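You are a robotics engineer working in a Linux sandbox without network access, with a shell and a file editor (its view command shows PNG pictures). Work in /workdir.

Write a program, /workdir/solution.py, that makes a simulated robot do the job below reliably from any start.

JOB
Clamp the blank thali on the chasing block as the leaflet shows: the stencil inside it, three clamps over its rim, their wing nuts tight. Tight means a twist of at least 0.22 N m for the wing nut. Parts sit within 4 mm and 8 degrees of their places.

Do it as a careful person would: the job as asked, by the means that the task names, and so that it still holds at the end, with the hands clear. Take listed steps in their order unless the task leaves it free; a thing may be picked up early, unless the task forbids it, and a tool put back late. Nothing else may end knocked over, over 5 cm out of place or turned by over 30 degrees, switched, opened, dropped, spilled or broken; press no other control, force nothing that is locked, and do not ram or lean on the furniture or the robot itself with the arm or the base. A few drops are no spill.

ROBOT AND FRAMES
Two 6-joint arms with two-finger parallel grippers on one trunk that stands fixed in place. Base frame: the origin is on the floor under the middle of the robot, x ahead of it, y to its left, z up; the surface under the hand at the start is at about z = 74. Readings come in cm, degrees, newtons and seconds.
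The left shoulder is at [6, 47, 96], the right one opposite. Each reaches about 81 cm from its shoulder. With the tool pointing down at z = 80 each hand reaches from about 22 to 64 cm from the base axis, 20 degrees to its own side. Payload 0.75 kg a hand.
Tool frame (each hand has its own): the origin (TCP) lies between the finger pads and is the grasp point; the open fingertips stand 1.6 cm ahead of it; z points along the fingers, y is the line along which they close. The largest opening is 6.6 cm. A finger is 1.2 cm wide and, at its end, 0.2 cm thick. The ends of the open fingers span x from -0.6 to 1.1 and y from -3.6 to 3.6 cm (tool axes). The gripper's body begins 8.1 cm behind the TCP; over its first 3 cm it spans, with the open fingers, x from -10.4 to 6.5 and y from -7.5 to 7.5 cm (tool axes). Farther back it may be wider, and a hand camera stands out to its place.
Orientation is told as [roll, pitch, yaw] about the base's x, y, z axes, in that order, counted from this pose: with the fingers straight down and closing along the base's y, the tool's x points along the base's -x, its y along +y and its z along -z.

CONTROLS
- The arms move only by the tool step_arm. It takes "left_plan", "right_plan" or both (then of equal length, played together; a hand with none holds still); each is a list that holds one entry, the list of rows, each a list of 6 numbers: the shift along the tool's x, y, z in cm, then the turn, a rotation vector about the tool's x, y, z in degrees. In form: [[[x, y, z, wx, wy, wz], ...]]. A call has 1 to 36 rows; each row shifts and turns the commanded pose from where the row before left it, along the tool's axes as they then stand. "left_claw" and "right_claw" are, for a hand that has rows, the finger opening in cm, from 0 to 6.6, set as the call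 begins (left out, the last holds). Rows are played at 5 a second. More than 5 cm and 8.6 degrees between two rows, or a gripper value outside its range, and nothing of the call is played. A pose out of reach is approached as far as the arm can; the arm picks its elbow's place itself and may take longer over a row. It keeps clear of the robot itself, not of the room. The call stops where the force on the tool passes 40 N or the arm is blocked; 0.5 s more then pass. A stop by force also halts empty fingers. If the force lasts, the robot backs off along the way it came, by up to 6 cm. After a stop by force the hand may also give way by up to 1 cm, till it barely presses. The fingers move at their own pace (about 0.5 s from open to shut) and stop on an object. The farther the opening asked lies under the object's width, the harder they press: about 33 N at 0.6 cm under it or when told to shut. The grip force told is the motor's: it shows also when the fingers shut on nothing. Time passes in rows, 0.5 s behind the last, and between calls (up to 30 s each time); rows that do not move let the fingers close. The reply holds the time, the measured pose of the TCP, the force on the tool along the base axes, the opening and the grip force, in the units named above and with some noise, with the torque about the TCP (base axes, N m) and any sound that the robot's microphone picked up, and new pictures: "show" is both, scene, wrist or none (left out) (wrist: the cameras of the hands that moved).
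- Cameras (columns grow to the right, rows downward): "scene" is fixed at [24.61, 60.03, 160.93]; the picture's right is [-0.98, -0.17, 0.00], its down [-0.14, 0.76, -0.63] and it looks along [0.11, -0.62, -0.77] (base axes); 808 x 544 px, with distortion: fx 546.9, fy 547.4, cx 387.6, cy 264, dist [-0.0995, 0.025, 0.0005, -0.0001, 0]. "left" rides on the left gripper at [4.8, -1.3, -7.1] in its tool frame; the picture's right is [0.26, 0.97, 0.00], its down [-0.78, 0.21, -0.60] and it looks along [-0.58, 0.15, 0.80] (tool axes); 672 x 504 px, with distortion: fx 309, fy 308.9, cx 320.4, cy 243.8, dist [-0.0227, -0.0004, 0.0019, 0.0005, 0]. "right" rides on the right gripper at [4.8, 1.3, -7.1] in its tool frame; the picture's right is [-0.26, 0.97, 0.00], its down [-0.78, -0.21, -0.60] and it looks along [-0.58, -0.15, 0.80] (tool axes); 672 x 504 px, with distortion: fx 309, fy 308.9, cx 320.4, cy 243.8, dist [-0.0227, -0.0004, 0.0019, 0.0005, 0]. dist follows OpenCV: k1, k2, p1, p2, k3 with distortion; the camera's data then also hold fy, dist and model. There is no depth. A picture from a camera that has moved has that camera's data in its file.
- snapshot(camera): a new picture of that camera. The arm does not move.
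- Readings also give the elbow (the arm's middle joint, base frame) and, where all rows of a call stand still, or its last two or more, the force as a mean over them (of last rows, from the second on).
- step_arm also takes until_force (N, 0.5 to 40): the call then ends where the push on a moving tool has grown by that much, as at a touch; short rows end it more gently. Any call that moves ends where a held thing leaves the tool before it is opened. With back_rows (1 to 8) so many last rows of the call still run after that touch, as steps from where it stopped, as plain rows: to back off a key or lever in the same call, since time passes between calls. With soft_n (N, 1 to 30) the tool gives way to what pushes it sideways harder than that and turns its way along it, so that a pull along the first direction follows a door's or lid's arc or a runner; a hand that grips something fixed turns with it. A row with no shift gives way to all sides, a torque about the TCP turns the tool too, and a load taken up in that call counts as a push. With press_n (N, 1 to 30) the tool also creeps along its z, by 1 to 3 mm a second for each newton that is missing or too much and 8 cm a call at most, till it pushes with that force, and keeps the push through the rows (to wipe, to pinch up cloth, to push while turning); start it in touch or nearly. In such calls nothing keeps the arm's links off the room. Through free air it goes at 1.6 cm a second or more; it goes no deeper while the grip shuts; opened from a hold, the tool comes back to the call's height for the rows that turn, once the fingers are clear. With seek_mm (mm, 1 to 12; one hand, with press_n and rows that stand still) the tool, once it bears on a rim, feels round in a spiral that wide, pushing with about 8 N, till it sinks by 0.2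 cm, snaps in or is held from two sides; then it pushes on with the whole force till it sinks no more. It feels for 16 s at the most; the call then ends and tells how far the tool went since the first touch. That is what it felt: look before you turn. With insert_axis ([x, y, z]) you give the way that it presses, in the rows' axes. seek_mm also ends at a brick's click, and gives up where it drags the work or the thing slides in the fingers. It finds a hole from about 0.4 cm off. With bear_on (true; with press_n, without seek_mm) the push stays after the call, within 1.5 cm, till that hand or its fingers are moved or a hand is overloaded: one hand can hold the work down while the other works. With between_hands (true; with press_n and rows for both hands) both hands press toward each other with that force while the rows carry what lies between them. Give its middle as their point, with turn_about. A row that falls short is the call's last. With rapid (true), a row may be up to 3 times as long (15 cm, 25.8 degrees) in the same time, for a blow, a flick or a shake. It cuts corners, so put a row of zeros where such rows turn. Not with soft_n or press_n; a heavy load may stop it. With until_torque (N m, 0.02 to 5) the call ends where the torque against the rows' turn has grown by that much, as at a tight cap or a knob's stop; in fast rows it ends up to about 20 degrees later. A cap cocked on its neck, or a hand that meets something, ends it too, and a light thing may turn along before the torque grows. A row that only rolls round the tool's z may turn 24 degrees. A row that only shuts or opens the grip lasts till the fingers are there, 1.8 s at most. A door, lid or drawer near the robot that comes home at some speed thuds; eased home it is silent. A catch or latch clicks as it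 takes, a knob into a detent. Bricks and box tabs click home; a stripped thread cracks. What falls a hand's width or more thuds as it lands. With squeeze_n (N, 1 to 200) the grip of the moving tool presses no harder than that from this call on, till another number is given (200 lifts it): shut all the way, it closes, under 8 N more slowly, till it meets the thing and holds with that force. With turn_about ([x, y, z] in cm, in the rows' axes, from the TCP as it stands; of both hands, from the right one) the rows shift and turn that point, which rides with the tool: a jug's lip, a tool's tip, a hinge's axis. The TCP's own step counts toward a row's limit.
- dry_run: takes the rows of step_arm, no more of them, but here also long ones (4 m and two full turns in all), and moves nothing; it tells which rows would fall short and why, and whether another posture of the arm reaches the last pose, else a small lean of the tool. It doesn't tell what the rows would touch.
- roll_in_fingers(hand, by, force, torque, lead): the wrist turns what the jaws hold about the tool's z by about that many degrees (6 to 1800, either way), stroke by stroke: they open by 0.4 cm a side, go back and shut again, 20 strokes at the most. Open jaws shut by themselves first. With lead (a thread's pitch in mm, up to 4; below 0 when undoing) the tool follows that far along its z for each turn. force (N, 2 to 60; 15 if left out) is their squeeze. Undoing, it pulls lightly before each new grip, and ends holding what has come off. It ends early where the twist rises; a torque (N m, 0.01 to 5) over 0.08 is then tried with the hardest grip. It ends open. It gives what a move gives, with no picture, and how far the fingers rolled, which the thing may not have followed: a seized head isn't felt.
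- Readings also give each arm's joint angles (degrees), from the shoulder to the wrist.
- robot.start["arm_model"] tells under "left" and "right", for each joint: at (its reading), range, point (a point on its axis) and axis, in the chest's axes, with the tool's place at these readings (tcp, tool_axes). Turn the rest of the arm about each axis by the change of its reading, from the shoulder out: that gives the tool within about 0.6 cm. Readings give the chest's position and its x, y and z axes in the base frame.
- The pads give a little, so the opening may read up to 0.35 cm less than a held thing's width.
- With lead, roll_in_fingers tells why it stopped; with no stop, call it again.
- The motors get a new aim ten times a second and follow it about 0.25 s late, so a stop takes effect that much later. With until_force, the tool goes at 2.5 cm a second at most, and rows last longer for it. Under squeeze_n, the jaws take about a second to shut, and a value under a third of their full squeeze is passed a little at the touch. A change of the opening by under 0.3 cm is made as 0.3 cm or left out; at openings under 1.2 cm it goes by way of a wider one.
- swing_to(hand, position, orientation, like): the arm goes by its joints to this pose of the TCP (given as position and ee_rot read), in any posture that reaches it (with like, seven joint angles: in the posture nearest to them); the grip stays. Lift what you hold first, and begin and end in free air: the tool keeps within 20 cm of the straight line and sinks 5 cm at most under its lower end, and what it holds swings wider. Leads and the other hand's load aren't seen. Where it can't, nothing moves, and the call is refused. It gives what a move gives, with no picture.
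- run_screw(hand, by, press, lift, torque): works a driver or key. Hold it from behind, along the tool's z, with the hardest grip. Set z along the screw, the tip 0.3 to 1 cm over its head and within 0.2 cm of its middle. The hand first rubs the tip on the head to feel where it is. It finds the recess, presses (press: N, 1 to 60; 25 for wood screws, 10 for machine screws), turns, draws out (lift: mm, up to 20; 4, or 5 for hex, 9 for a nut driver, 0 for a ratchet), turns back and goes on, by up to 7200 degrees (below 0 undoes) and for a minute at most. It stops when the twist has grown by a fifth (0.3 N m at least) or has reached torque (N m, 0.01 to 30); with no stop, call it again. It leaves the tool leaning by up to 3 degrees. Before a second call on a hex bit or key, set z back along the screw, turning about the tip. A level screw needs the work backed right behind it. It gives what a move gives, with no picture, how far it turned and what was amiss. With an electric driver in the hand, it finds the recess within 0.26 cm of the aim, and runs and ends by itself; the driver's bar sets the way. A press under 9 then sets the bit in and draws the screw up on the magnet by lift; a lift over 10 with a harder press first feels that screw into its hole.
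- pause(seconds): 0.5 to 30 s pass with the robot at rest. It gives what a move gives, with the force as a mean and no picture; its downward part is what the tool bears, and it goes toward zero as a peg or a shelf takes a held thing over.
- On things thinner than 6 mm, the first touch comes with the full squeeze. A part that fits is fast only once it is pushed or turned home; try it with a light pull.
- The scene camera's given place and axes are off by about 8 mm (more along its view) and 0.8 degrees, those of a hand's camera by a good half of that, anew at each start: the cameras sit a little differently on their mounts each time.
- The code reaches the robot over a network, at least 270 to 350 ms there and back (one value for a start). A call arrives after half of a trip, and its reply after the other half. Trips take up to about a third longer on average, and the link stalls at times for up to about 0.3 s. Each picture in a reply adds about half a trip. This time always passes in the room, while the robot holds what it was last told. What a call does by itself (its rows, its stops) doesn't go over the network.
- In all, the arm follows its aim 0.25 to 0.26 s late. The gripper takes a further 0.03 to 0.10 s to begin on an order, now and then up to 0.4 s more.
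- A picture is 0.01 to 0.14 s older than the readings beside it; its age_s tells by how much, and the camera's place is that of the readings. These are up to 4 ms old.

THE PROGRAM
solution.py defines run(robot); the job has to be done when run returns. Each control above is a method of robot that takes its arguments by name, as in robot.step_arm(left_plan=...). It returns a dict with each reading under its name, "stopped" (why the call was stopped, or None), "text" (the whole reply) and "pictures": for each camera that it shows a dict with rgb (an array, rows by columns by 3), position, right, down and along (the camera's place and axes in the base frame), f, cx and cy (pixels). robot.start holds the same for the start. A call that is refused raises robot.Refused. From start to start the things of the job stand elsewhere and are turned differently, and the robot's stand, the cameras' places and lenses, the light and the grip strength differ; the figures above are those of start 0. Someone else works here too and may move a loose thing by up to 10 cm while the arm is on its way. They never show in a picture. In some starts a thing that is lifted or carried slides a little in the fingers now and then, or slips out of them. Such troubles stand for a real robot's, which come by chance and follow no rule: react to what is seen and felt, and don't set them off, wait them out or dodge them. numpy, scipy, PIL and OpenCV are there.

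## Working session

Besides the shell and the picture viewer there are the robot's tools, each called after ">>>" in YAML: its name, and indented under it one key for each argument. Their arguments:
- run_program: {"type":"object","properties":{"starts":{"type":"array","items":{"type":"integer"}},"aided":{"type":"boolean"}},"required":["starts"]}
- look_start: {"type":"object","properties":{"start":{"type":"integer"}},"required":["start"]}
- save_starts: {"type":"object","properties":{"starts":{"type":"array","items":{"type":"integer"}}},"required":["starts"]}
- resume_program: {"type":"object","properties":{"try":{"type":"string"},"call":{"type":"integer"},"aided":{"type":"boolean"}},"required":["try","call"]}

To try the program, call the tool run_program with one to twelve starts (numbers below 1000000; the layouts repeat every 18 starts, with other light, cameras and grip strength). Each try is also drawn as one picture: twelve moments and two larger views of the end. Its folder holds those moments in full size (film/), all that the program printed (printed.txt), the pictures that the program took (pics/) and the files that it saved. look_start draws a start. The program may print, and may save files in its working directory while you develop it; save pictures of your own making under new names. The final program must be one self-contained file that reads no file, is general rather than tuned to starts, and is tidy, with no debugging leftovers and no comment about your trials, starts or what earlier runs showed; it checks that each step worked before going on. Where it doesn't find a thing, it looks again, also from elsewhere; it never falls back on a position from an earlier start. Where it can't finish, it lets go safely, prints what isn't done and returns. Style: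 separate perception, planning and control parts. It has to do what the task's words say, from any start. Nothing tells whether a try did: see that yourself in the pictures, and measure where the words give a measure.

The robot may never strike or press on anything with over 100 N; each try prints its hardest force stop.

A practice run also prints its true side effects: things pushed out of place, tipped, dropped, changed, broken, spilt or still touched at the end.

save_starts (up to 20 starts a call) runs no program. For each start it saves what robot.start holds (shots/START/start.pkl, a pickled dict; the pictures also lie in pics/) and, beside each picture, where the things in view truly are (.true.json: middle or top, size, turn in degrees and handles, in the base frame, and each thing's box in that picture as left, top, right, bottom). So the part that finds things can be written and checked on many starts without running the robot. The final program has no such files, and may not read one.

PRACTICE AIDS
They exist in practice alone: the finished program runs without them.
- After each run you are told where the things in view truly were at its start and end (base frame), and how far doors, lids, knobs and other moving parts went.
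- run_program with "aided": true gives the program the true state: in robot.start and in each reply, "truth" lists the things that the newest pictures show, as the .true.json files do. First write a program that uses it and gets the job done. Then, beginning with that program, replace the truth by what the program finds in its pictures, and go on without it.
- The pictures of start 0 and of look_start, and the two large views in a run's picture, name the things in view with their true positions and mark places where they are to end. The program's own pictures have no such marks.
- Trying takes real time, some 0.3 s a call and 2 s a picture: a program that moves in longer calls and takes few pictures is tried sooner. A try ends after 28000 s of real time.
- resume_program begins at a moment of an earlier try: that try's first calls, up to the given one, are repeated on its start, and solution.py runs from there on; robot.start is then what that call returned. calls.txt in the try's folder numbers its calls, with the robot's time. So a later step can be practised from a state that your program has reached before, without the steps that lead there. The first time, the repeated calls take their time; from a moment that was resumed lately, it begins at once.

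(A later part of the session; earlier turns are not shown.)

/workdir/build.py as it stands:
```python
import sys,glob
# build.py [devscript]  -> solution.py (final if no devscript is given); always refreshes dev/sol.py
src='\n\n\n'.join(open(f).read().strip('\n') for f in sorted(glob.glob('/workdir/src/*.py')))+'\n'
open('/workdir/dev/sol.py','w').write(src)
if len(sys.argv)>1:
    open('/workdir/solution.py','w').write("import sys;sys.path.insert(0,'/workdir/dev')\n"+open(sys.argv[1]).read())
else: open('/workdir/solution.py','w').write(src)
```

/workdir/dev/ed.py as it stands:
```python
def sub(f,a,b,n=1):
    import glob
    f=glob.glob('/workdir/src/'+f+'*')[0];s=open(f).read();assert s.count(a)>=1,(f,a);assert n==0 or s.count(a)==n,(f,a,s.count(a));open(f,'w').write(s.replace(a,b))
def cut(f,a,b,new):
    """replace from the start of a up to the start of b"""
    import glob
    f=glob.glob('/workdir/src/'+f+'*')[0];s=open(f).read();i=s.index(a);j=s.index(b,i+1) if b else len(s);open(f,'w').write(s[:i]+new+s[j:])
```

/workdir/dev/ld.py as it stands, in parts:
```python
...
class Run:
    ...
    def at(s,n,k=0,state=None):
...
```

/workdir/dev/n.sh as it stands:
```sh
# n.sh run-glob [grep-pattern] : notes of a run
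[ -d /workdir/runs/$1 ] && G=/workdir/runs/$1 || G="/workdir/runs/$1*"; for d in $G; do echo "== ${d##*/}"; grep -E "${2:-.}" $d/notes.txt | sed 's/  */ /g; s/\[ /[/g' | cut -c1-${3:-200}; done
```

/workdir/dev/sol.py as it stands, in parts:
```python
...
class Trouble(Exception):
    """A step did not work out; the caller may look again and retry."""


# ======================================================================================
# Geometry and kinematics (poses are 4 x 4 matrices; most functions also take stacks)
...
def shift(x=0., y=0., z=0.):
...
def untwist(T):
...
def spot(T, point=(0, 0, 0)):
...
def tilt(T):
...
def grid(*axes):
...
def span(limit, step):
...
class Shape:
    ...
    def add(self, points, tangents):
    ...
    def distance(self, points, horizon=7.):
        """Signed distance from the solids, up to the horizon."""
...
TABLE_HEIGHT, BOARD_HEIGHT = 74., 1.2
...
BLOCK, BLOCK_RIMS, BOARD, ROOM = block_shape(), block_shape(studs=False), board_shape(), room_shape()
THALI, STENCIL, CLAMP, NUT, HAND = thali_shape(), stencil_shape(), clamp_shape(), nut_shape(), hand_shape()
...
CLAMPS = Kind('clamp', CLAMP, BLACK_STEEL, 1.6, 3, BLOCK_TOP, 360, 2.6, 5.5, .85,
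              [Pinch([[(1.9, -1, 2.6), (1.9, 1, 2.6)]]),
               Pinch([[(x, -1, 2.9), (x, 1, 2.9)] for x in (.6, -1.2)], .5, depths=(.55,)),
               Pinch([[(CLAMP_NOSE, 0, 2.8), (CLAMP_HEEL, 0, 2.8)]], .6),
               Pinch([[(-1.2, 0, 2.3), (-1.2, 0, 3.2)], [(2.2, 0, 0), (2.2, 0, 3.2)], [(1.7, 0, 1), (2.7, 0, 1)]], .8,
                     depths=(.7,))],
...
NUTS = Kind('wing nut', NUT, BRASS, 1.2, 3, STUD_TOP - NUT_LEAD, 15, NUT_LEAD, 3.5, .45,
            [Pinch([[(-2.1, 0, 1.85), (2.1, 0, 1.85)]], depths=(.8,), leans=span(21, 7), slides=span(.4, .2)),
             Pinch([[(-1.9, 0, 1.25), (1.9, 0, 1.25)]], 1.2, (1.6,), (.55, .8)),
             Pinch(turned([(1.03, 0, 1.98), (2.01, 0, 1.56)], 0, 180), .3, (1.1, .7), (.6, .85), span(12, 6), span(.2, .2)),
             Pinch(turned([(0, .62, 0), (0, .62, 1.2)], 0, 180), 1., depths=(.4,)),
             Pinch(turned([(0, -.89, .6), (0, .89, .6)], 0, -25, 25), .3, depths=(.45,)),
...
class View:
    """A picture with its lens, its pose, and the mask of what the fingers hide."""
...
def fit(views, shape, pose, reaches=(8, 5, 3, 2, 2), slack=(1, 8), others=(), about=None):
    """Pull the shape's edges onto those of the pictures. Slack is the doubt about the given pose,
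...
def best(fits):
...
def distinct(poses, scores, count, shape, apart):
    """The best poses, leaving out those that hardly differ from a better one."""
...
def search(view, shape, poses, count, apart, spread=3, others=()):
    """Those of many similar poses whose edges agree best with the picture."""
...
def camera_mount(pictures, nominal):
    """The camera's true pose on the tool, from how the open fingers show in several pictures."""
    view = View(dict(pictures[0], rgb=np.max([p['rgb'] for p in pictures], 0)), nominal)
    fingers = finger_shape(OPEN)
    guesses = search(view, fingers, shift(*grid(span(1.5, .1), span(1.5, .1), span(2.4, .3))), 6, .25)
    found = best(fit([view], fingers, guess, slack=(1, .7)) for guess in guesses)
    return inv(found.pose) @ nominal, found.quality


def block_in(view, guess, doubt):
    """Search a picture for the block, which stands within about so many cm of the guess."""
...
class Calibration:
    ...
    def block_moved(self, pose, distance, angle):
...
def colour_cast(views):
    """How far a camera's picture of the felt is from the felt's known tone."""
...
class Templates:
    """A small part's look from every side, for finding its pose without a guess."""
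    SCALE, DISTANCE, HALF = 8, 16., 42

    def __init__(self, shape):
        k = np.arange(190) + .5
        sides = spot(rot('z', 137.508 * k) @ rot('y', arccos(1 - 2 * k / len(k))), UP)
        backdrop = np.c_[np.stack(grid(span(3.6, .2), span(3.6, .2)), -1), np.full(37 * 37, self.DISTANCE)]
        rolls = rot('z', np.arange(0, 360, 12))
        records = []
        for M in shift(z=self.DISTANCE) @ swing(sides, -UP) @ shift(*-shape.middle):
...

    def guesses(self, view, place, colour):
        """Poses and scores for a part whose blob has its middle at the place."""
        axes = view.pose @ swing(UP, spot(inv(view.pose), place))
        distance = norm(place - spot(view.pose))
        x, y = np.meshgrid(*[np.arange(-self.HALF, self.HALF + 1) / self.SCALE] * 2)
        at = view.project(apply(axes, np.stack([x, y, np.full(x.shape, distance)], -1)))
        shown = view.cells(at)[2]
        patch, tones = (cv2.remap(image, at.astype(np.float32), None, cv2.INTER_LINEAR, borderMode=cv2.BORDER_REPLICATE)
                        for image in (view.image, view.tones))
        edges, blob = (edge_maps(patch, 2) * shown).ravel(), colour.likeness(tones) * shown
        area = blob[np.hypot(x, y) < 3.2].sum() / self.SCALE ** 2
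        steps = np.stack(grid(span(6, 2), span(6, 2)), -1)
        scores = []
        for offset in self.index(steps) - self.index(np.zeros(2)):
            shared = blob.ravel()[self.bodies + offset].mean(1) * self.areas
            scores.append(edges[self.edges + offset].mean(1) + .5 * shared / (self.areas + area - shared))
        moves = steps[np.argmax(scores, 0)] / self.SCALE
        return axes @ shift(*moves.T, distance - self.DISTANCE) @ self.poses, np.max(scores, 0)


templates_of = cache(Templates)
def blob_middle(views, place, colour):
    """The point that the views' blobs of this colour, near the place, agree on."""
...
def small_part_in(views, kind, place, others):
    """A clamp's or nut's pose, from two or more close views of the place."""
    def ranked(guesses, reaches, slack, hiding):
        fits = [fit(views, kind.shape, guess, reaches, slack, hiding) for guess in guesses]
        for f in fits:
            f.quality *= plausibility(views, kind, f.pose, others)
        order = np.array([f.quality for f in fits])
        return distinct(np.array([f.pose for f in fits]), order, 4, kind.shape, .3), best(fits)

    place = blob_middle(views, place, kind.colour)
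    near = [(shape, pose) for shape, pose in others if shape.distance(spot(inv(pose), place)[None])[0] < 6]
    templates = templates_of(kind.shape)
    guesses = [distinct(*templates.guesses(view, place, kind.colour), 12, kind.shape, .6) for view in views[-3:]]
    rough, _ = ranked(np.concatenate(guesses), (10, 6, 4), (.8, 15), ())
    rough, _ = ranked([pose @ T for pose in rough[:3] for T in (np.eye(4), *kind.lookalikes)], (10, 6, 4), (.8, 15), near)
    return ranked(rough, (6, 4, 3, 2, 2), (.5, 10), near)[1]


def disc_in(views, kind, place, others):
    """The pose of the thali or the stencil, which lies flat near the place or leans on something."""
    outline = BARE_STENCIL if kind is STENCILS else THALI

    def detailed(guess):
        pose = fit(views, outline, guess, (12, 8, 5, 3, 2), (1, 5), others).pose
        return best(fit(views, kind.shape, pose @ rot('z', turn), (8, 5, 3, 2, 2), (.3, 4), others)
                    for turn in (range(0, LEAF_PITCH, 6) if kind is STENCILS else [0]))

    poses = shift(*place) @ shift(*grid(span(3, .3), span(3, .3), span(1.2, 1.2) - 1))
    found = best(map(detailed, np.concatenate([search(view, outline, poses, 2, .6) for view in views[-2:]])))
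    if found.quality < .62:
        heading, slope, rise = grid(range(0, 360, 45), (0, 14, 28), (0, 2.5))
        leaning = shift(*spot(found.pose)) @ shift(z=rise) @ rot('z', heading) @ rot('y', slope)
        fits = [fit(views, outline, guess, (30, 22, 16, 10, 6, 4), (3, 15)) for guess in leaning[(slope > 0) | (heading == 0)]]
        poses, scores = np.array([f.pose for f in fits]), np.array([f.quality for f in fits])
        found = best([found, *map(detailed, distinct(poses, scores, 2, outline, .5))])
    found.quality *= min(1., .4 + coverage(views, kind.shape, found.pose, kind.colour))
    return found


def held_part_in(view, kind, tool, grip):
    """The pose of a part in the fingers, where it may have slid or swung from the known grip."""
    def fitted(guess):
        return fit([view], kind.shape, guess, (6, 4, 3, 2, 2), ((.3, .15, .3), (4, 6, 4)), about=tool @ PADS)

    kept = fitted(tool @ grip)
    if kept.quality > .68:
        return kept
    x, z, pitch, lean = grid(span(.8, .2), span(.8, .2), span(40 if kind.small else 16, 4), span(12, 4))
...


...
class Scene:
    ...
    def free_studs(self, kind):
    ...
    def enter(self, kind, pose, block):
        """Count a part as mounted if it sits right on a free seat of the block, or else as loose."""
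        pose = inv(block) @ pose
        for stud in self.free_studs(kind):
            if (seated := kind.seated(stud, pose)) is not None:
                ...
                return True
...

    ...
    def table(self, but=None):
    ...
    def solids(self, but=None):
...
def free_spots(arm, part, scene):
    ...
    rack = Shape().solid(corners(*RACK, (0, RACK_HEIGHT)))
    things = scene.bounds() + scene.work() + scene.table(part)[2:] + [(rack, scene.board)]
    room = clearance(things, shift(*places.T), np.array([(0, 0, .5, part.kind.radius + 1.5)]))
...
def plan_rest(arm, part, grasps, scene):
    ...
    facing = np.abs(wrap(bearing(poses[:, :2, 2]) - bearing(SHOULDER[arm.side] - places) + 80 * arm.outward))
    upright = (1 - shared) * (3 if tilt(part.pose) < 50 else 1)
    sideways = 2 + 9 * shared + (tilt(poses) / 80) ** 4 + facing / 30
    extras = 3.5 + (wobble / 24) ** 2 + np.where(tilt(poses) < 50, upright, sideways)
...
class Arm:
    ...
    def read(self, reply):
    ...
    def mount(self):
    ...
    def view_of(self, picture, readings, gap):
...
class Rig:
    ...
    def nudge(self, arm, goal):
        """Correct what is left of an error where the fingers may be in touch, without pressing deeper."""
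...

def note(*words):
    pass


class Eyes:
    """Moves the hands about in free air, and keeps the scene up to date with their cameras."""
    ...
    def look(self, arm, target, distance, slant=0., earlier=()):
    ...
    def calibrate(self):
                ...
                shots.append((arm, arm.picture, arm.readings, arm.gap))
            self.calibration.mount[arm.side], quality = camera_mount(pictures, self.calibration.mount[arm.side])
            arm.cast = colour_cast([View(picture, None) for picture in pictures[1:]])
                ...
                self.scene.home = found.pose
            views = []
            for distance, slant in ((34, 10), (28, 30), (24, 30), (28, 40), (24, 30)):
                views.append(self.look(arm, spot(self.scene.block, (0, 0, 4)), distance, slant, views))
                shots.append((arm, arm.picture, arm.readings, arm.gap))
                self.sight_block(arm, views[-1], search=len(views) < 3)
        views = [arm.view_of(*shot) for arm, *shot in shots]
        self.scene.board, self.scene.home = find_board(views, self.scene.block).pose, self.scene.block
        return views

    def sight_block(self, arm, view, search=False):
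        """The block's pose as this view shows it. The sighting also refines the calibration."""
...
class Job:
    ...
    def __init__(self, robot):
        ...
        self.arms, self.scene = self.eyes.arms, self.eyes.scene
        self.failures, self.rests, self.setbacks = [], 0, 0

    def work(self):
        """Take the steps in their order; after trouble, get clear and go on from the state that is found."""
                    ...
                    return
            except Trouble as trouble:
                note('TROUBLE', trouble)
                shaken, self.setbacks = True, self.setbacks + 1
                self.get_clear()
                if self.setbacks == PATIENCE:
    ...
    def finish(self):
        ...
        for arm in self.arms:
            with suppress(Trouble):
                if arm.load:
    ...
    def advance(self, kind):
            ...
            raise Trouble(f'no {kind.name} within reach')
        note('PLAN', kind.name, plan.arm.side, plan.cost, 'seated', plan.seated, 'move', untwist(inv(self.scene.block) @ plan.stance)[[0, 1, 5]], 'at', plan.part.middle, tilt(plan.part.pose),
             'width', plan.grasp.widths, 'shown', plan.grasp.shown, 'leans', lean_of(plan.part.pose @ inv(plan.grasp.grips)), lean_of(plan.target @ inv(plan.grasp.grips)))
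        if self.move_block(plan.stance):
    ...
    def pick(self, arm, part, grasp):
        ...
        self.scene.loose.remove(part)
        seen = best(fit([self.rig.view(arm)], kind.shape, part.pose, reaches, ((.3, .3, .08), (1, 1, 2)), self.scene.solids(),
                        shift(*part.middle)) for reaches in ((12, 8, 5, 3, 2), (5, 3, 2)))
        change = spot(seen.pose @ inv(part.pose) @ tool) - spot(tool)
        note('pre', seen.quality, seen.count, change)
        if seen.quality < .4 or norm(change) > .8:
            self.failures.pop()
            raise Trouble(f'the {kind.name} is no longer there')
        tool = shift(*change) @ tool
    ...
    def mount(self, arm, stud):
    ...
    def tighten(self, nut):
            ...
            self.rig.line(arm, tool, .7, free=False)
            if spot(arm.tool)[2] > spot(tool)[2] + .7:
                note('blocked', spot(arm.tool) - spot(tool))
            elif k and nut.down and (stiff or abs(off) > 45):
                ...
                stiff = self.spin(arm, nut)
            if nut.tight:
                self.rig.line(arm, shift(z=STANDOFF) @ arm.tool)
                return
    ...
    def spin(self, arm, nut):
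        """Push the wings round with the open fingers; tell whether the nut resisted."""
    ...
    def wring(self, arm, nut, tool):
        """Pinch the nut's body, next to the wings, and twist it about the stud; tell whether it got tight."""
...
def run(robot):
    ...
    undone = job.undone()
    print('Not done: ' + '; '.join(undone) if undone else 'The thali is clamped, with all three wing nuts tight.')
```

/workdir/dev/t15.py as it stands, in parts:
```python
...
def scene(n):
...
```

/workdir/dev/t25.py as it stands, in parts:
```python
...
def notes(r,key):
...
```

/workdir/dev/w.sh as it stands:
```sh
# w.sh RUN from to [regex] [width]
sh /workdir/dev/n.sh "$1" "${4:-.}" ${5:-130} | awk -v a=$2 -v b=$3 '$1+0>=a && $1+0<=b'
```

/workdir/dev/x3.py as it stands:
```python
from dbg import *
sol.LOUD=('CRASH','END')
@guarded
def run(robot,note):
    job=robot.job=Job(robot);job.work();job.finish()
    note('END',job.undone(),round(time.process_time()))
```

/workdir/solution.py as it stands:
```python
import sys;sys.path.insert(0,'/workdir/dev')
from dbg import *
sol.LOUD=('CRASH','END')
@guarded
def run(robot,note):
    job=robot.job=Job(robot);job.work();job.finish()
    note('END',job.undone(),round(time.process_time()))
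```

```bash
cd /workdir/dev && python3 - <<'E'
from ed import *
sub('e','''    def guesses(self, view, place, colour):
        """Poses and scores for a part whose blob has its middle at the place."""''','''    def guesses(self, view, place, colour, doubt):
        """Poses and scores for a part whose blob has its middle within so many cm of the place."""''')
sub('e',"steps = np.stack(grid(span(6, 2), span(6, 2)), -1)","steps = np.stack(grid(*[span(doubt * self.SCALE, 2)] * 2), -1)")
cut('e',"    place = blob_middle(views, place, kind.colour)\n","def disc_in(",'''    def around(middle, doubt):
        guesses = [distinct(*templates_of(kind.shape).guesses(view, middle, kind.colour, doubt), 12, kind.shape, .6)
                   for view in views[-3:]]
        rough, _ = ranked(np.concatenate(guesses), (10, 6, 4), (.8, 15), ())
        rough, _ = ranked([pose @ T for pose in rough[:3] for T in (np.eye(4), *kind.lookalikes)], (10, 6, 4), (.8, 15), near)
        return ranked(rough, (6, 4, 3, 2, 2), (.5, 10), near)[1]

    near = [(shape, pose) for shape, pose in others if shape.distance(spot(inv(pose), place)[None], 9.)[0] < 8]
    found = around(blob_middle(views, place, kind.colour), .75)
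    return found if found.quality > .58 else best([found, around(place, 1.5)])


''')
sub('e','''def held_part_in(''','''def lying_part_in(view, part, others):
    """The pose of a part that lies about where it was seen before."""
    poses = shift(*grid(span(1, .1), span(1, .1), span(.3, .3))) @ part.pose
    return best(fit([view], part.kind.shape, guess, (5, 3, 2, 2), ((.3, .3, .08), (1, 1, 2)), others, shift(*part.middle))
                for guess in [part.pose, *search(view, part.kind.shape, poses, 4, .25, 2)])


def held_part_in(''')
cut('i',"        seen = best(fit([self.rig.view(arm)], kind.shape, part.pose, reaches","        change = ","        seen = lying_part_in(self.rig.view(arm), part, self.scene.solids())\n")
sub('i','''norm(change) > .8:
            self.failures.pop()
''','''norm(change) > 1.2:
''')
sub('e','''        pose = inv(block) @ pose
        for stud in self.free_studs(kind):''','''        self.loose = [p for p in self.loose if p.kind is not kind or norm(p.middle - spot(pose, kind.shape.middle)) > 1.5]
        pose = inv(block) @ pose
        for stud in self.free_studs(kind):''')
sub('g',"scene.table(part)[2:] + [(rack, scene.board)]","scene.table(part)[2:] + [(rack, scene.board), (BLOCK, scene.home)]")
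sub('g',"    upright = (1 - shared) * (3 if tilt(part.pose) < 50 else 1)\n","    idle = norm((places - part.middle)[:, :2], axis=1) < 4\n    upright = 3 * (1 - shared) + 9 * idle if tilt(part.pose) < 50 else 1 - shared\n")
E
cd .. && python3 build.py dev/x3.py && cd dev && cat > t36.py <<'E'
from t25 import *
K={'clamp':CLAMPS,'wing':NUTS}
num=lambda s:[float(x) for x in re.findall(r'-?\d+\.?\d*',s)]
for g in sys.argv[1:]:
    r=Run(g);seen=[]
    for l in open(r.dir+'/notes.txt'):
        w=l.split()
        if w[1]=='inspect' and w[2] in K:
            x=num(l);n=int(x[0]);place=np.array(x[1:4])
            if x[4]>.58 or sum(norm(place-s)<1 for s in seen)>1:continue
            seen.append(place);j=r.at(n);t=time.time()
            try:V=[r.view(k,state=n) for k in (n-2,n-1,n)]
            except IndexError:continue
            f=small_part_in(V,K[w[2]],place,j.scene.solids())
            print(g[4:],n,w[2],place,x[4],'->',round(f.quality,2),spot(f.pose).round(1),round(tilt(f.pose)),round(time.time()-t),flush=True)
E
cat > t37.py <<'E'
from t25 import *
num=lambda s:[float(x) for x in re.findall(r'-?\d+\.?\d*',s)]
for g in sys.argv[1:]:
    r=Run(g);o=g
    for l in open(r.dir+'/notes.txt'):
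        w=l.split()
        if w[1]=='PLAN':m=int(w[0]);at=np.array(num(l.split(' at ')[1])[:3])
        if w[1]=='pre':
            x=num(l);n=int(x[0]);j=r.at(m,k=9);part=min(j.scene.loose,key=lambda p:norm(p.middle-at));j.scene.loose.remove(part)
            f=lying_part_in(r.view(n,state=m),part,j.scene.solids());d=spot(f.pose,part.kind.shape.middle)-part.middle
            o+=f' | {part.kind.name[0]} {x[1]}>{f.quality:.2f} {norm(d-x[3:6]):.2f}'
    print(o,flush=True)
E
(timeout 570 python3 t36.py 027_start32 027_start7 027_start9 027_start44 027_start17 > /tmp/a.txt 2>&1 & timeout 570 python3 t37.py 027_start32 027_start7 027_start9 027_start44 027_start17 027_start5 027_start13 027_start30 027_start46 > /tmp/b.txt 2>&1; wait); cat /tmp/a.txt /tmp/b.txt
```

```text
start32 45 wing [25.5  18.5  75.72] 0.0 -> 0.6 [25.2 18.2 74.1] 1 3
start32 52 wing [ 27.25 -41.75  75.72] 0.0 -> 0.14 [ 26.9 -40.6  73.7] 10 2
start32 558 wing [ 42.   -15.75  81.08] 0.22 -> 0.23 [ 45.8 -14.8  82.3] 67 3
start32 561 wing [ 50.5  -10.75  81.08] 0.19 -> 0.21 [ 50.4 -10.4  79.9] 4 3
start32 565 wing [25.25 18.75 75.72] 0.08 -> 0.62 [25.3 18.2 74.1] 0 3
start32 569 wing [50.75 -5.   81.08] 0.25 -> 0.3 [50.5 -3.1 79.6] 9 3
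start32 578 wing [50.75 -9.25 81.08] 0.25 -> 0.28 [ 50.2 -10.8  79.6] 8 3
start32 581 wing [50.75 -5.   81.08] 0.28 -> 0.32 [50.1 -3.6 79.8] 5 3
start32 588 wing [49.25 -2.   81.08] 0.11 -> 0.18 [50.4 -4.1 81.9] 88 3
start32 604 wing [ 41.75 -15.75  81.07] 0.22 -> 0.23 [ 45.  -16.1  79.8] 19 3
start32 607 wing [ 50.25 -11.    81.07] 0.22 -> 0.2 [ 49.5 -11.6  79.8] 7 3
start32 614 wing [28.25 28.   75.72] 0.23 -> 0.22 [29.4 29.  74.2] 93 3
start32 635 wing [48.25 -1.   81.07] 0.22 -> 0.4 [47.4 -0.5 79.7] 4 3
start32 670 wing [50.75 -9.25 81.08] 0.28 -> 0.29 [ 50.4 -10.9  79.9] 3 3
start32 680 wing [49.25 -2.   81.08] 0.05 -> 0.18 [49.5 -2.9 79.7] 3 3
start32 728 wing [ 27.   -42.    75.72] 0.38 -> 0.38 [ 26.3 -41.   74.3] 93 2
start32 940 wing [28.25 28.   75.72] 0.17 -> 0.23 [27.6 26.9 73.7] 5 2
start32 962 wing [ 49.75 -11.75  81.09] 0.17 -> 0.19 [50.7 -9.7 82.8] 143 3
Traceback (most recent call last):
  File "/workdir/dev/t36.py", line 14, in <module>
    f=small_part_in(V,K[w[2]],place,j.scene.solids())
  File "/workdir/dev/sol.py", line 936, in small_part_in
    return found if found.quality > .58 else best([found, around(place, 1.5)])
                                                          ~~~~~~^^^^^^^^^^^^
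  File "/workdir/dev/sol.py", line 928, in around
    guesses = [distinct(*templates_of(kind.shape).guesses(view, middle, kind.colour, doubt), 12, kind.shape, .6)
                         ~~~~~~~~~~~~~~~~~~~~~~~~~~~~~~~~^^^^^^^^^^^^^^^^^^^^^^^^^^^^^^^^^^
  File "/workdir/dev/sol.py", line 871, in guesses
    scores.append(edges[self.edges + offset].mean(1) + .5 * shared / (self.areas + area - shared))
                  ~~~~~^^^^^^^^^^^^^^^^^^^^^
IndexError: index 57833 is out of bounds for axis 0 with size 57800
027_start32 | t 0.87>0.87 0.18 | s 0.94>0.94 0.01 | c 0.9>0.90 0.04 | c 0.78>0.81 0.14 | c 0.88>0.88 0.09 | c 0.75>0.77 0.32 | c 0.81>0.81 0.03 | w 0.82>0.82 0.21 | w 0.79>0.79 0.04 | w 0.06>0.08 1.52
027_start7 | t 0.06>0.15 0.99 | t 0.95>0.95 0.01 | s 0.9>0.90 0.06 | c 0.77>0.83 0.21 | c 0.78>0.81 0.13 | c 0.69>0.76 0.29 | c 0.75>0.75 0.03 | w 0.8>0.81 0.26 | w 0.77>0.76 0.02 | w 0.85>0.87 0.22 | w 0.8>0.79 0.04 | w 0.79>0.81 0.26 | w 0.22>0.79 0.10 | w 0.21>0.78 0.12 | w 0.8>0.80 0.07 | w 0.81>0.81 0.01 | w 0.24>0.71 0.65 | w 0.33>0.70 0.37 | w 0.26>0.69 0.44 | w 0.25>0.73 0.39 | w 0.25>0.69 0.45 | w 0.24>0.72 0.41 | w 0.25>0.75 0.36 | w 0.33>0.70 0.38 | w 0.25>0.77 0.35
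027_start9 | t 0.87>0.88 0.13 | s 0.95>0.95 0.01 | c 0.9>0.90 0.02 | c 0.89>0.89 0.03 | c 0.87>0.86 0.02 | w 0.76>0.76 0.01 | w 0.75>0.75 0.01 | w 0.8>0.81 0.19 | w 0.75>0.81 0.33 | w 0.7>0.74 0.28 | w 0.76>0.77 0.01 | w 0.0>0.00 1.55 | w 0.84>0.85 0.27
027_start44 | t 0.93>0.93 0.04 | s 0.95>0.95 0.01 | c 0.9>0.90 0.04 | c 0.93>0.93 0.03 | c 0.86>0.86 0.02 | w 0.86>0.87 0.11 | w 0.87>0.87 0.17 | w 0.03>0.08 0.93 | w 0.84>0.84 0.03 | w 0.83>0.84 0.22 | w 0.78>0.84 0.18 | w 0.85>0.85 0.14 | w 0.28>0.31 0.63 | w 0.73>0.73 0.03 | w 0.84>0.84 0.03 | w 0.73>0.74 0.32
027_start17 | t 0.93>0.93 0.05 | s 0.95>0.95 0.01 | c 0.86>0.86 0.05 | c 0.76>0.76 0.05 | c 0.73>0.74 0.02 | w 0.81>0.81 0.17 | w 0.86>0.86 0.02 | w 0.76>0.77 0.17 | w 0.82>0.82 0.01 | w 0.82>0.82 0.01 | w 0.84>0.84 0.05
027_start5 | t 0.88>0.88 0.05 | s 0.94>0.94 0.01 | c 0.81>0.80 0.04 | c 0.8>0.80 0.03 | c 0.8>0.80 0.00 | w 0.7>0.70 0.04 | w 0.57>0.60 0.32 | w 0.68>0.71 0.25 | w 0.63>0.63 0.28
027_start13 | t 0.82>0.81 0.10 | t 0.86>0.88 0.19 | s 0.95>0.95 0.01 | c 0.88>0.88 0.07 | c 0.75>0.75 0.03 | c 0.82>0.82 0.16 | w 0.88>0.89 0.13 | w 0.78>0.78 0.02 | w 0.83>0.84 0.17 | w 0.84>0.84 0.01 | w 0.77>0.76 0.01 | w 0.8>0.80 0.06 | w 0.82>0.82 0.01 | w 0.8>0.80 0.27
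027_start30 | t 0.92>0.92 0.05 | s 0.88>0.88 0.01 | c 0.89>0.91 0.17 | c 0.91>0.91 0.02 | c 0.9>0.90 0.02 | c 0.86>0.89 0.14 | w 0.72>0.75 0.26 | w 0.83>0.83 0.05 | w 0.85>0.85 0.01 | w 0.84>0.86 0.23 | w 0.81>0.81 0.02
027_start46 | t 0.91>0.92 0.06 | s 0.9>0.90 0.02 | c 0.85>0.81 0.20 | c 0.74>0.78 0.16 | c 0.74>0.76 0.23 | c 0.82>0.82 0.04 | w 0.73>0.73 0.00 | w 0.83>0.87 0.24 | w 0.7>0.72 0.10 | w 0.66>0.67 0.31 | w 0.81>0.82 0.20
```

```bash
cd /workdir/dev && python3 - <<'E'
from ed import *
sub('e',"SCALE, DISTANCE, HALF = 8, 16., 42","SCALE, DISTANCE, HALF = 8, 16., 50")
sub('e',"poses = shift(*grid(span(1, .1), span(1, .1), span(.3, .3))) @ part.pose","poses = shift(*grid(span(1, .1), span(1, .1))) @ part.pose")
E
cd .. && python3 build.py dev/x3.py && cd dev && python3 - <<'E'
from ld import *
for S in (CLAMP,NUT):
    T=templates_of(S);n=2*T.HALF+1
    for a in (T.edges%(n*n),T.bodies):print((a%n).min(),(a%n).max(),(a//n).min(),(a//n).max(),n)
E
(timeout 500 python3 t36.py 027_start7 027_start9 027_start44 027_start17 > /tmp/a.txt 2>&1 & timeout 500 python3 t37.py 027_start7 027_start46 027_start5 > /tmp/b.txt 2>&1; wait); cut -c1-100 /tmp/a.txt; cat /tmp/b.txt
```

```text
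19 81 19 81 101
20 80 20 80 101
30 70 30 70 101
30 70 31 69 101
start7 203 clamp [ 48.15 -41.85  76.53] 0.54 -> 0.54 [ 48.3 -40.3  76.1] 91 3
start7 204 clamp [ 48.15 -41.85  76.53] 0.57 -> 0.57 [ 48.3 -40.4  76.1] 90 3
start7 270 wing [ 42.25 -19.25  81.04] 0.22 -> 0.22 [ 43.7 -18.3  79.7] 1 3
start7 295 wing [ 42.75 -19.    81.04] 0.18 -> 0.19 [ 44.6 -18.2  80.7] 40 3
start7 298 wing [ 36.75 -19.    81.04] 0.17 -> 0.24 [ 38.3 -20.   81.9] 160 3
start7 636 wing [ 40.75 -15.75  81.07] 0.15 -> 0.23 [ 39.7 -15.5  79.7] 5 3
start7 657 wing [ 40.5  -15.75  81.08] 0.15 -> 0.21 [ 40.2 -15.5  79.7] 4 3
start7 729 wing [36.5  12.25 76.15] 0.54 -> 0.54 [36.5 12.2 75.3] 1 3
start7 730 wing [36.5  12.25 76.15] 0.57 -> 0.56 [36.4 12.2 75.3] 0 3
start9 51 wing [29.   24.25 75.71] 0.55 -> 0.55 [29.4 24.8 76.5] 114 3
start9 235 wing [31.74 11.3  76.7 ] 0.54 -> 0.54 [32.  11.5 75.3] 1 3
start9 236 wing [31.74 11.3  76.7 ] 0.54 -> 0.54 [32.  11.6 75.3] 0 3
start9 602 wing [ 41.5  -13.5   81.14] 0.22 -> 0.24 [ 42.3 -12.8  79.6] 36 3
start9 605 wing [ 38.25 -14.    81.14] 0.13 -> 0.22 [ 39.6 -13.5  79.8] 8 3
start44 244 wing [45.88  8.17 76.65] 0.57 -> 0.57 [46.   8.1 75.3] 0 3
start44 245 wing [45.88  8.17 76.65] 0.58 -> 0.58 [46.   8.1 75.3] 0 3
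start44 658 wing [ 60.25 -10.    81.02] 0.19 -> 0.23 [ 59.7 -10.8  79.6] 4 3
start17 252 wing [ 49.27 -35.39  76.97] 0.55 -> 0.55 [ 49.2 -34.8  75.5] 0 3
start17 253 wing [ 49.27 -35.39  76.97] 0.55 -> 0.52 [ 49.1 -34.8  75.5] 1 3
start17 667 wing [59.75  0.25 81.12] 0.24 -> 0.24 [59.5  0.8 79.8] 8 3
027_start7 | t 0.06>0.15 0.99 | t 0.95>0.95 0.03 | s 0.9>0.90 0.01 | c 0.77>0.78 0.05 | c 0.78>0.77 0.06 | c 0.69>0.69 0.02 | c 0.75>0.74 0.04 | w 0.8>0.80 0.02 | w 0.77>0.76 0.02 | w 0.85>0.85 0.03 | w 0.8>0.80 0.04 | w 0.79>0.79 0.01 | w 0.22>0.79 0.10 | w 0.21>0.78 0.12 | w 0.8>0.80 0.07 | w 0.81>0.81 0.03 | w 0.24>0.72 0.65 | w 0.33>0.70 0.37 | w 0.26>0.69 0.44 | w 0.25>0.73 0.38 | w 0.25>0.69 0.45 | w 0.24>0.72 0.41 | w 0.25>0.75 0.36 | w 0.33>0.70 0.38 | w 0.25>0.78 0.35
027_start46 | t 0.91>0.90 0.01 | s 0.9>0.90 0.02 | c 0.85>0.80 0.05 | c 0.74>0.73 0.09 | c 0.74>0.72 0.04 | c 0.82>0.82 0.05 | w 0.73>0.73 0.00 | w 0.83>0.83 0.05 | w 0.7>0.69 0.02 | w 0.66>0.66 0.07 | w 0.81>0.81 0.00
027_start5 | t 0.88>0.88 0.05 | s 0.94>0.94 0.00 | c 0.81>0.81 0.04 | c 0.8>0.80 0.03 | c 0.8>0.80 0.01 | w 0.7>0.70 0.04 | w 0.57>0.56 0.02 | w 0.68>0.67 0.03 | w 0.63>0.63 0.01
```

```bash
cd /workdir/dev && sh w.sh 027_start5 0 30 . 90 | head -14; cat > t38.py <<'E'
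from t25 import *
for d in sorted(glob.glob('/workdir/runs/02[67]_*'))[int(sys.argv[1])::2]:
    r=Run(d.split('/')[-1]);B=notes(r,'block');n=int(B[0][0])-1
    j=r.at(n,state=n+1);a=j.arms[1];j.scene.calibration.state[:16]=0
    while a.picture is None:n-=1;j=r.at(n,state=int(B[0][0]));a=j.arms[1];j.scene.calibration.state[:16]=0
    f=block_in(j.rig.view(a),shift(46,0,75.2),22)
    print(d[-11:],n,round(f.quality,2),f.count,spot(f.pose).round(),[b[2] for b in B[:10]],flush=True)
E
(python3 t38.py 0 > /tmp/a.txt 2>&1 & python3 t38.py 1 > /tmp/b.txt 2>&1; wait); cat /tmp/a.txt /tmp/b.txt | tr -d "',"; python3 -m pyflakes --version
```

```text
== 027_start5
9 block 0.85 415 [-0.02 0.32 -0.35 -0.69 0.98 0.11]
10 block 0.77 388 [-0.16 0.58 0.24 1.38 -1.49 1.06]
11 block 0.83 284 [0.23 -0.08 0.08 -0.45 -0.06 -0.3 ]
12 block 0.80 381 [-0. 0.09 0.04 -0.16 -0.13 -0.19]
13 block 0.81 447 [0.01 -0.03 -0.07 0.18 -0.19 0.39]
22 block 0.82 362 [0.83 -0.97 0.38 -1.13 -1.06 -0.43]
23 block 0.74 345 [-0.02 -0.06 0.02 0.02 -0.05 -0.3 ]
24 block 0.75 248 [0.03 -0.11 0.06 -0. -0.14 0.11]
25 block 0.77 372 [-0.05 -0. -0.03 0.16 -0.29 0.11]
26 block 0.76 331 [-0.21 0.11 -0.19 0.08 0.22 -0.25]
29 inspect thali [59. 26.25 76.05] 0.94 [58.9 26.18 75.47] 0.28
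026_start10 8 0.88 392 [ 43. -10.  75.] [0.86 0.78 0.82 0.78 0.85 0.87 0.80 0.85 0.84 0.81]
026_start13 8 0.88 387 [38. -6. 74.] [0.85 0.74 0.77 0.82 0.85 0.89 0.77 0.80 0.90 0.88]
026_start16 8 0.88 345 [45. -0. 75.] [0.87 0.82 0.80 0.81 0.87 0.86 0.75 0.81 0.87 0.82]
/026_start5 8 0.85 337 [51. -4. 75.] [0.86 0.76 0.83 0.79 0.81 0.81 0.75 0.73 0.77 0.76]
/026_start8 8 0.84 325 [51. -6. 75.] [0.84 0.76 0.75 0.78 0.84 0.89 0.84 0.77 0.87 0.81]
027_start17 8 0.87 332 [51. -6. 75.] [0.85 0.79 0.78 0.80 0.78 0.90 0.82 0.80 0.84 0.85]
027_start32 8 0.86 387 [44. -7. 75.] [0.88 0.77 0.82 0.80 0.88 0.85 0.85 0.80 0.84 0.83]
027_start46 8 0.9 390 [ 43. -10.  75.] [0.90 0.79 0.80 0.79 0.86 0.83 0.74 0.80 0.79 0.83]
/027_start7 8 0.86 320 [ 38. -11.  76.] [0.89 0.82 0.81 0.82 0.87 0.85 0.82 0.85 0.86 0.87]
026_start11 8 0.89 323 [53. -7. 75.] [0.88 0.83 0.82 0.83 0.84 0.89 0.86 0.81 0.84 0.87]
026_start15 8 0.86 314 [46.  1. 77.] [0.83 0.80 0.80 0.78 0.77 0.87 0.75 0.78 0.86 0.86]
/026_start4 8 0.86 329 [54. -7. 75.] [0.87 0.82 0.78 0.82 0.89 0.85 0.80 0.77 0.80 0.79]
/026_start7 8 0.87 320 [ 38. -11.  76.] [0.88 0.79 0.77 0.80 0.87 0.86 0.81 0.85 0.86 0.86]
027_start13 8 0.88 390 [38. -6. 74.] [0.86 0.75 0.78 0.82 0.85 0.90 0.78 0.83 0.83 0.84]
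027_start30 8 0.88 294 [56. -0. 75.] [0.86 0.85 0.83 0.78 0.80 0.87 0.82 0.83 0.83 0.84]
027_start44 8 0.86 323 [51. -6. 75.] [0.86 0.81 0.82 0.80 0.82 0.89 0.84 0.76 0.84 0.80]
/027_start5 8 0.85 338 [51. -4. 75.] [0.85 0.77 0.83 0.80 0.81 0.82 0.74 0.75 0.77 0.76]
/027_start9 8 0.85 334 [36. -6. 76.] [0.88 0.80 0.82 0.80 0.82 0.87 0.77 0.81 0.83 0.84]
python3.13: No module named pyflakes
```

```bash
cd /workdir/dev && python3 - <<'E'
from ed import *
cut('i',"            self.calibration.mount[arm.side], quality = camera_mount(","            views = []\n            for distance",'''            self.calibration.mount[arm.side] = camera_mount(pictures, self.calibration.mount[arm.side])
            arm.cast = colour_cast([View(picture, None) for picture in pictures[1:]])
            if self.scene.home is None:
                self.scene.home = self.discover_block(arm)
''')
sub('i','''        views = [arm.view_of(*shot) for arm, *shot in shots]
''','''            if self.sight_block(arm, views[-1]).quality < .5:
                self.scene.home = None
                raise Trouble(f'the {arm.side} camera does not make out the block')
        views = [arm.view_of(*shot) for arm, *shot in shots]
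''')
sub('i','''                self.sight_block(arm, views[-1], search=len(views) < 3)
            if self.sight_block(arm, views[-1]).quality < .5:
''','''                qualities.append(self.sight_block(arm, views[-1], search=len(views) < 3).quality)
            if np.median(qualities) < .5:
''')
sub('i',"            views = []\n            for distance, slant in ((34","            views, qualities = [], []\n            for distance, slant in ((34")
sub('i','''    def sight_block(self, arm, view, search=False):''','''    def discover_block(self, arm):
        """Search the middle of the table for the block, from one place after another."""
        for x, y in ((46, -2), (36, -12), (56, -8), (46, 12)):
            place = (x, y, TABLE_HEIGHT + BOARD_HEIGHT)
            found = block_in(self.look(arm, place, 32), shift(*place), 22)
            if found.quality > .6:
                self.calibration.block_moved(found.pose, 10, 30)
                return found.pose
        raise Trouble('the block is not to be seen')

    def sight_block(self, arm, view, search=False):''')
sub('d',"    return inv(found.pose) @ nominal, found.quality\n","    return inv(found.pose) @ nominal\n")
cut('i',"            if spot(arm.tool)[2] > spot(tool)[2] + .7:\n","            if nut.tight:\n",'''            astride = spot(arm.tool)[2] < spot(tool)[2] + .7
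            note('astride', astride)
            if astride and k and nut.down and (stiff or abs(off) > 45):
                nut.tight, stiff = self.wring(arm, nut, tool), False
            elif astride:
                self.rig.nudge(arm, tool)
                stiff = self.spin(arm, nut)
''')
sub('i',"            note('astride', astride)\n","            note('astride' if astride else 'blocked', spot(arm.tool) - spot(tool))\n")
sub('i','''            except Trouble as trouble:
                note('TROUBLE', trouble)
''','''            except SETBACKS as trouble:
                note('TROUBLE', repr(trouble))
''')
sub('i',"with suppress(Trouble):","with suppress(*SETBACKS):",0)
sub('a','''may look again and retry."""''','''may look again and retry."""


SETBACKS = (Trouble, ValueError)  # a fit to a useless picture may end in a numerical error''')
sub('i','''        self.failures, self.rests, self.setbacks = [], 0, 0

    def work''','''        self.failures, self.rests, self.setbacks, self.last_trouble = [], 0, 0, None

    def work''')
sub('i',"                shaken, self.setbacks = True, self.setbacks + 1\n","                shaken, self.setbacks, self.last_trouble = True, self.setbacks + 1, trouble\n")
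sub('i','''    print('Not done: ' + '; '.join(undone) if undone else 'The thali is clamped, with all three wing nuts tight.')''','''    if undone:
        print(f'Not done: {"; ".join(undone)}. Last trouble: {job.last_trouble}.')
    else:
        print('The thali is clamped, with the stencil inside and all three wing nuts tight.')''')
sub('i',"        note('PLAN', kind.name, plan.arm.side, plan.cost, 'seated', plan.seated, 'move', untwist(inv(self.scene.block) @ plan.stance)[[0, 1, 5]], 'at', plan.part.middle, tilt(plan.part.pose),\n             'width'","        note('PLAN', kind.name, plan.arm.side, plan.cost, 'seated', plan.seated, 'move', untwist(inv(self.scene.block) @ plan.stance)[[0, 1, 5]], 'at', plan.part.middle, tilt(plan.part.pose), 'width'")
E
cat > /workdir/build.py <<'E'
import sys,glob,re
# build.py [devscript]  -> solution.py (final if no devscript is given); always refreshes dev/sol.py and dev/final.py
src='\n\n\n'.join(open(f).read().strip('\n') for f in sorted(glob.glob('/workdir/src/*.py')))+'\n'
open('/workdir/dev/sol.py','w').write(src)
final=re.sub(r'(?m)^ +note\(.*\n','',src.replace('def note(*words):\n    pass\n\n\n',''))
assert 'note(' not in final;compile(final,'final','exec')
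open('/workdir/dev/final.py','w').write(final)
if len(sys.argv)>1:
    open('/workdir/solution.py','w').write("import sys;sys.path.insert(0,'/workdir/dev')\n"+open(sys.argv[1]).read())
else: open('/workdir/solution.py','w').write(final)
E
cd /workdir && python3 build.py dev/x3.py && python3 - <<'E'
import re,ast
s=open('/workdir/dev/final.py').read();t=ast.parse(s)
names=set()
for n in ast.walk(t):
    if isinstance(n,(ast.FunctionDef,ast.ClassDef)):names.add(n.name)
    if isinstance(n,ast.Name) and isinstance(n.ctx,ast.Store):names.add(n.id)
    if isinstance(n,ast.alias):names.add(n.asname or n.name)
    if isinstance(n,ast.Attribute) and isinstance(n.ctx,ast.Store):names.add(n.attr)
print('once:',[x for x in names if len(re.findall(r'\b'+x+r'\b',s))==1])
for f in ast.walk(t):
    if isinstance(f,ast.FunctionDef):
        st={n.id for n in ast.walk(f) if isinstance(n,ast.Name) and isinstance(n.ctx,ast.Store)}|{a.arg for a in f.args.args}
        ld={n.id for n in ast.walk(f) if isinstance(n,ast.Name) and isinstance(n.ctx,ast.Load)}
        u=st-ld-{'_','self','cls'}
        if u:print(f.name,u)
L=s.splitlines();print(len(L),sum(len(l)>120 for l in L),max(map(len,L)))
E
cat dev/dbg.py
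```

```text
once: ['__getitem__', 'THREAD_PITCH']
2230 30 138
import sol,kin,pickle,time,traceback
from sol import *
np.set_printoptions(precision=2,suppress=True,linewidth=170)
def snap(job):
    s=job.scene;c=s.calibration;P=lambda L:[(KINDS.index(p.kind),p.pose.copy(),p.stud,p.tight) for p in L]
    return dict(state=c.state.copy(),doubt=c.doubt.copy(),mount=dict(c.mount),cast={a.side:a.cast for a in job.arms},board=s.board,home=s.home,loose=P(s.loose),mounted=P(s.mounted),
        held={a.side:(KINDS.index(a.load.kind),a.load.pose.copy(),a.load.width,a.load.opening,a.load.shown,a.load.origin) for a in job.arms if getattr(a,'load',None)})
def setup(robot,quiet=()):
    robot=kin.Rec(robot);log=open('notes.txt','w');sf=open('snap.pkl','wb');robot.job=None
    def note(*w):
        s=f"{robot.n} "+' '.join(f'{x:.2f}' if isinstance(x,float) else str(x) for x in w)
        print(s,file=log,flush=True)
        if str(w[0]).isupper() and w[0] in getattr(sol,'LOUD',(w[0],)):print(s)
        if robot.job:pickle.dump((robot.n,snap(robot.job)),sf);sf.flush()
    sol.note=note
    return robot,note
def tr(robot,name):
    return [(np.round(t['centre'],2).tolist(),t.get('yaw'),t.get('tilt')) for t in robot.last.get('truth',[]) if t['name']==name]
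def guarded(f):
    def run(robot):
        robot,note=setup(robot)
        try:f(robot,note)
        except Exception as e:note('CRASH',repr(e)[:300],[(x.name,x.lineno) for x in traceback.extract_tb(e.__traceback__)][1:])
    return run
```

```bash
cd /workdir && grep -nE '^.{121,}$' src/*.py | grep -v "note("
```

```text
src/c_models.py:251:             ((3, 7.7), (-3.6, 3.6), (-5.6, -10.2)), ((-4, 4), (-4, 4), (-10, -25)), ((-.5, 1), (-2, 2), (0, FINGER_TIP)))
src/c_models.py:343:        return self.seats(stud)[0] @ (shift(z=z * nut) if self.small else shift(x, y, min(z, .1))) @ rot('z', yaw(off[0]))
src/c_models.py:353:                [Pinch(turned([(-KNOB_RADIUS, 0, 2.15), (KNOB_RADIUS, 0, 2.15)], *range(0, 180, 15)), 0, (2.2,), (.8,), (0,))])
src/c_models.py:361:              [turn_about((.05, 0, 2.75), axis, 180) for axis in np.eye(3)] + [turn_about((2.7, 0, 3.2), (1, 0, 1), 180)])
src/c_models.py:365:             Pinch(turned([(1.03, 0, 1.98), (2.01, 0, 1.56)], 0, 180), .3, (1.1, .7), (.6, .85), span(12, 6), span(.2, .2)),
src/e_finding.py:161:        rough, _ = ranked([pose @ T for pose in rough[:3] for T in (np.eye(4), *kind.lookalikes)], (10, 6, 4), (.8, 15), near)
src/e_finding.py:183:        fits = [fit(views, outline, guess, (30, 22, 16, 10, 6, 4), (3, 15)) for guess in leaning[(slope > 0) | (heading == 0)]]
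src/e_finding.py:193:    return best(fit([view], part.kind.shape, guess, (5, 3, 2, 2), ((.3, .3, .08), (1, 1, 2)), others, shift(*part.middle))
src/e_finding.py:208:    moved = best(fitted(guess) for spin in spins for guess in search(view, kind.shape, tool @ grips @ spin, 3 if spin[0, 1] else 8, .25))
src/e_finding.py:224:    guess = best(fit([view], work, guess, reaches, rough, hiding, about) for reaches in ((14, 10, 7, 4, 3, 2), (5, 3, 2))).pose
src/e_finding.py:301:        self.loose = [p for p in self.loose if p.kind is not kind or norm(p.middle - spot(pose, kind.shape.middle)) > 1.5]
src/e_finding.py:333:        places += [(place, .8 * score) for place, score in upon.peaks(kind.colour, kind.radius, 10, 1 if kind.small else .3)
src/f_planning.py:77:    paths = np.r_[[start + (goal - start) * t], start + (goal - start) * across + arch * (first + (last - first) * across)]
src/g_tasks.py:134:    things = [apply(scene.board, BOARD.points[BOARD.points[:, 2] > .5])] + [apply(p.pose, p.kind.shape.vertices) for p in scene.loose]
src/g_tasks.py:153:    left, right = (np.maximum(norm((handles - place)[..., :2], axis=-1) - HANDLE_REACH, 0) for place in SHOULDER.values())
src/g_tasks.py:213:    poses, places = rot('z', turn) @ swing(ups, UP)[k] @ rot('x', wobble * (k == 0)), free_spots(arm, part, scene)[shared]
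src/g_tasks.py:271:        return holds, np.maximum.accumulate(costs + strain(arm, tools) + strain(arm, withdrawn(tools, STANDOFF)) + stretch ** 2)
src/g_tasks.py:278:            [(HAND, holds[i])], others[some], hand_balls(arms[1].side, OPEN)) - 1, 3)), i) for i in np.argsort(costs[n])[:8]]
src/g_tasks.py:309:    return stances, fork_costs(arms, stances, stud) + (moving_cost(scene, stances) + return_cost(scene, stances, stud))[:, None]
src/h_control.py:124:            stop = reply['stopped'] or next((line for line in reply['text'].splitlines() if 'out of reach' in line), None)
src/h_control.py:147:        if path[:, 2].min() < min(25, arm.joints[2] - 1) or np.abs(np.diff(np.r_[[arm.joints], path], axis=0)).max() > 40:
src/i_job.py:29:            balls = np.r_[balls, np.pad(apply(arm.load.pose, arm.load.kind.shape.vertices[::2]), ((0, 0), (0, 1)), constant_values=.3)]
src/i_job.py:93:            found = best([found, work_in(view, self.scene, pose @ rot('z', -120 * round(yaw(inv(block) @ pose) / 120)), hiding)])
src/i_job.py:233:            self.eyes.travel(arm, withdrawn(start @ hold, STANDOFF), alone=arm is self.arms[0], claws={arm: HANDLE_GAP}, look=True)
src/i_job.py:248:            stop = self.rig.follow({arm: inverse(arm.side, blocks @ hold) for arm, hold in zip(self.arms, holds)}, free=False)
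src/i_job.py:347:        plan = plan_mount(arm, Part(kind, arm.tool @ load.pose), Grasps.of(load), self.scene, [stud], self.scene.block[None], np.zeros(1))
src/i_job.py:418:            views.append(self.eyes.look(arm, spot(self.scene.block @ seat, kind.shape.middle), 17 if kind.small else 25, slant, views))
src/i_job.py:419:        block = fit(views, together(others), self.scene.block, (10, 6, 4, 3), (.4, .5), [(kind.shape, self.scene.block @ seat)]).pose
src/i_job.py:422:        seen = best(fit(views, kind.shape, block @ seat @ rot('z', turn), (10, 6, 4, 3, 2), (.4, 8), others) for turn in turns)
src/i_job.py:503:            if np.isinf(strain(arm, tool)) or self.rig.command({arm: inverse(arm.side, np.array([tool, tool])) - arm.offsets}):
```

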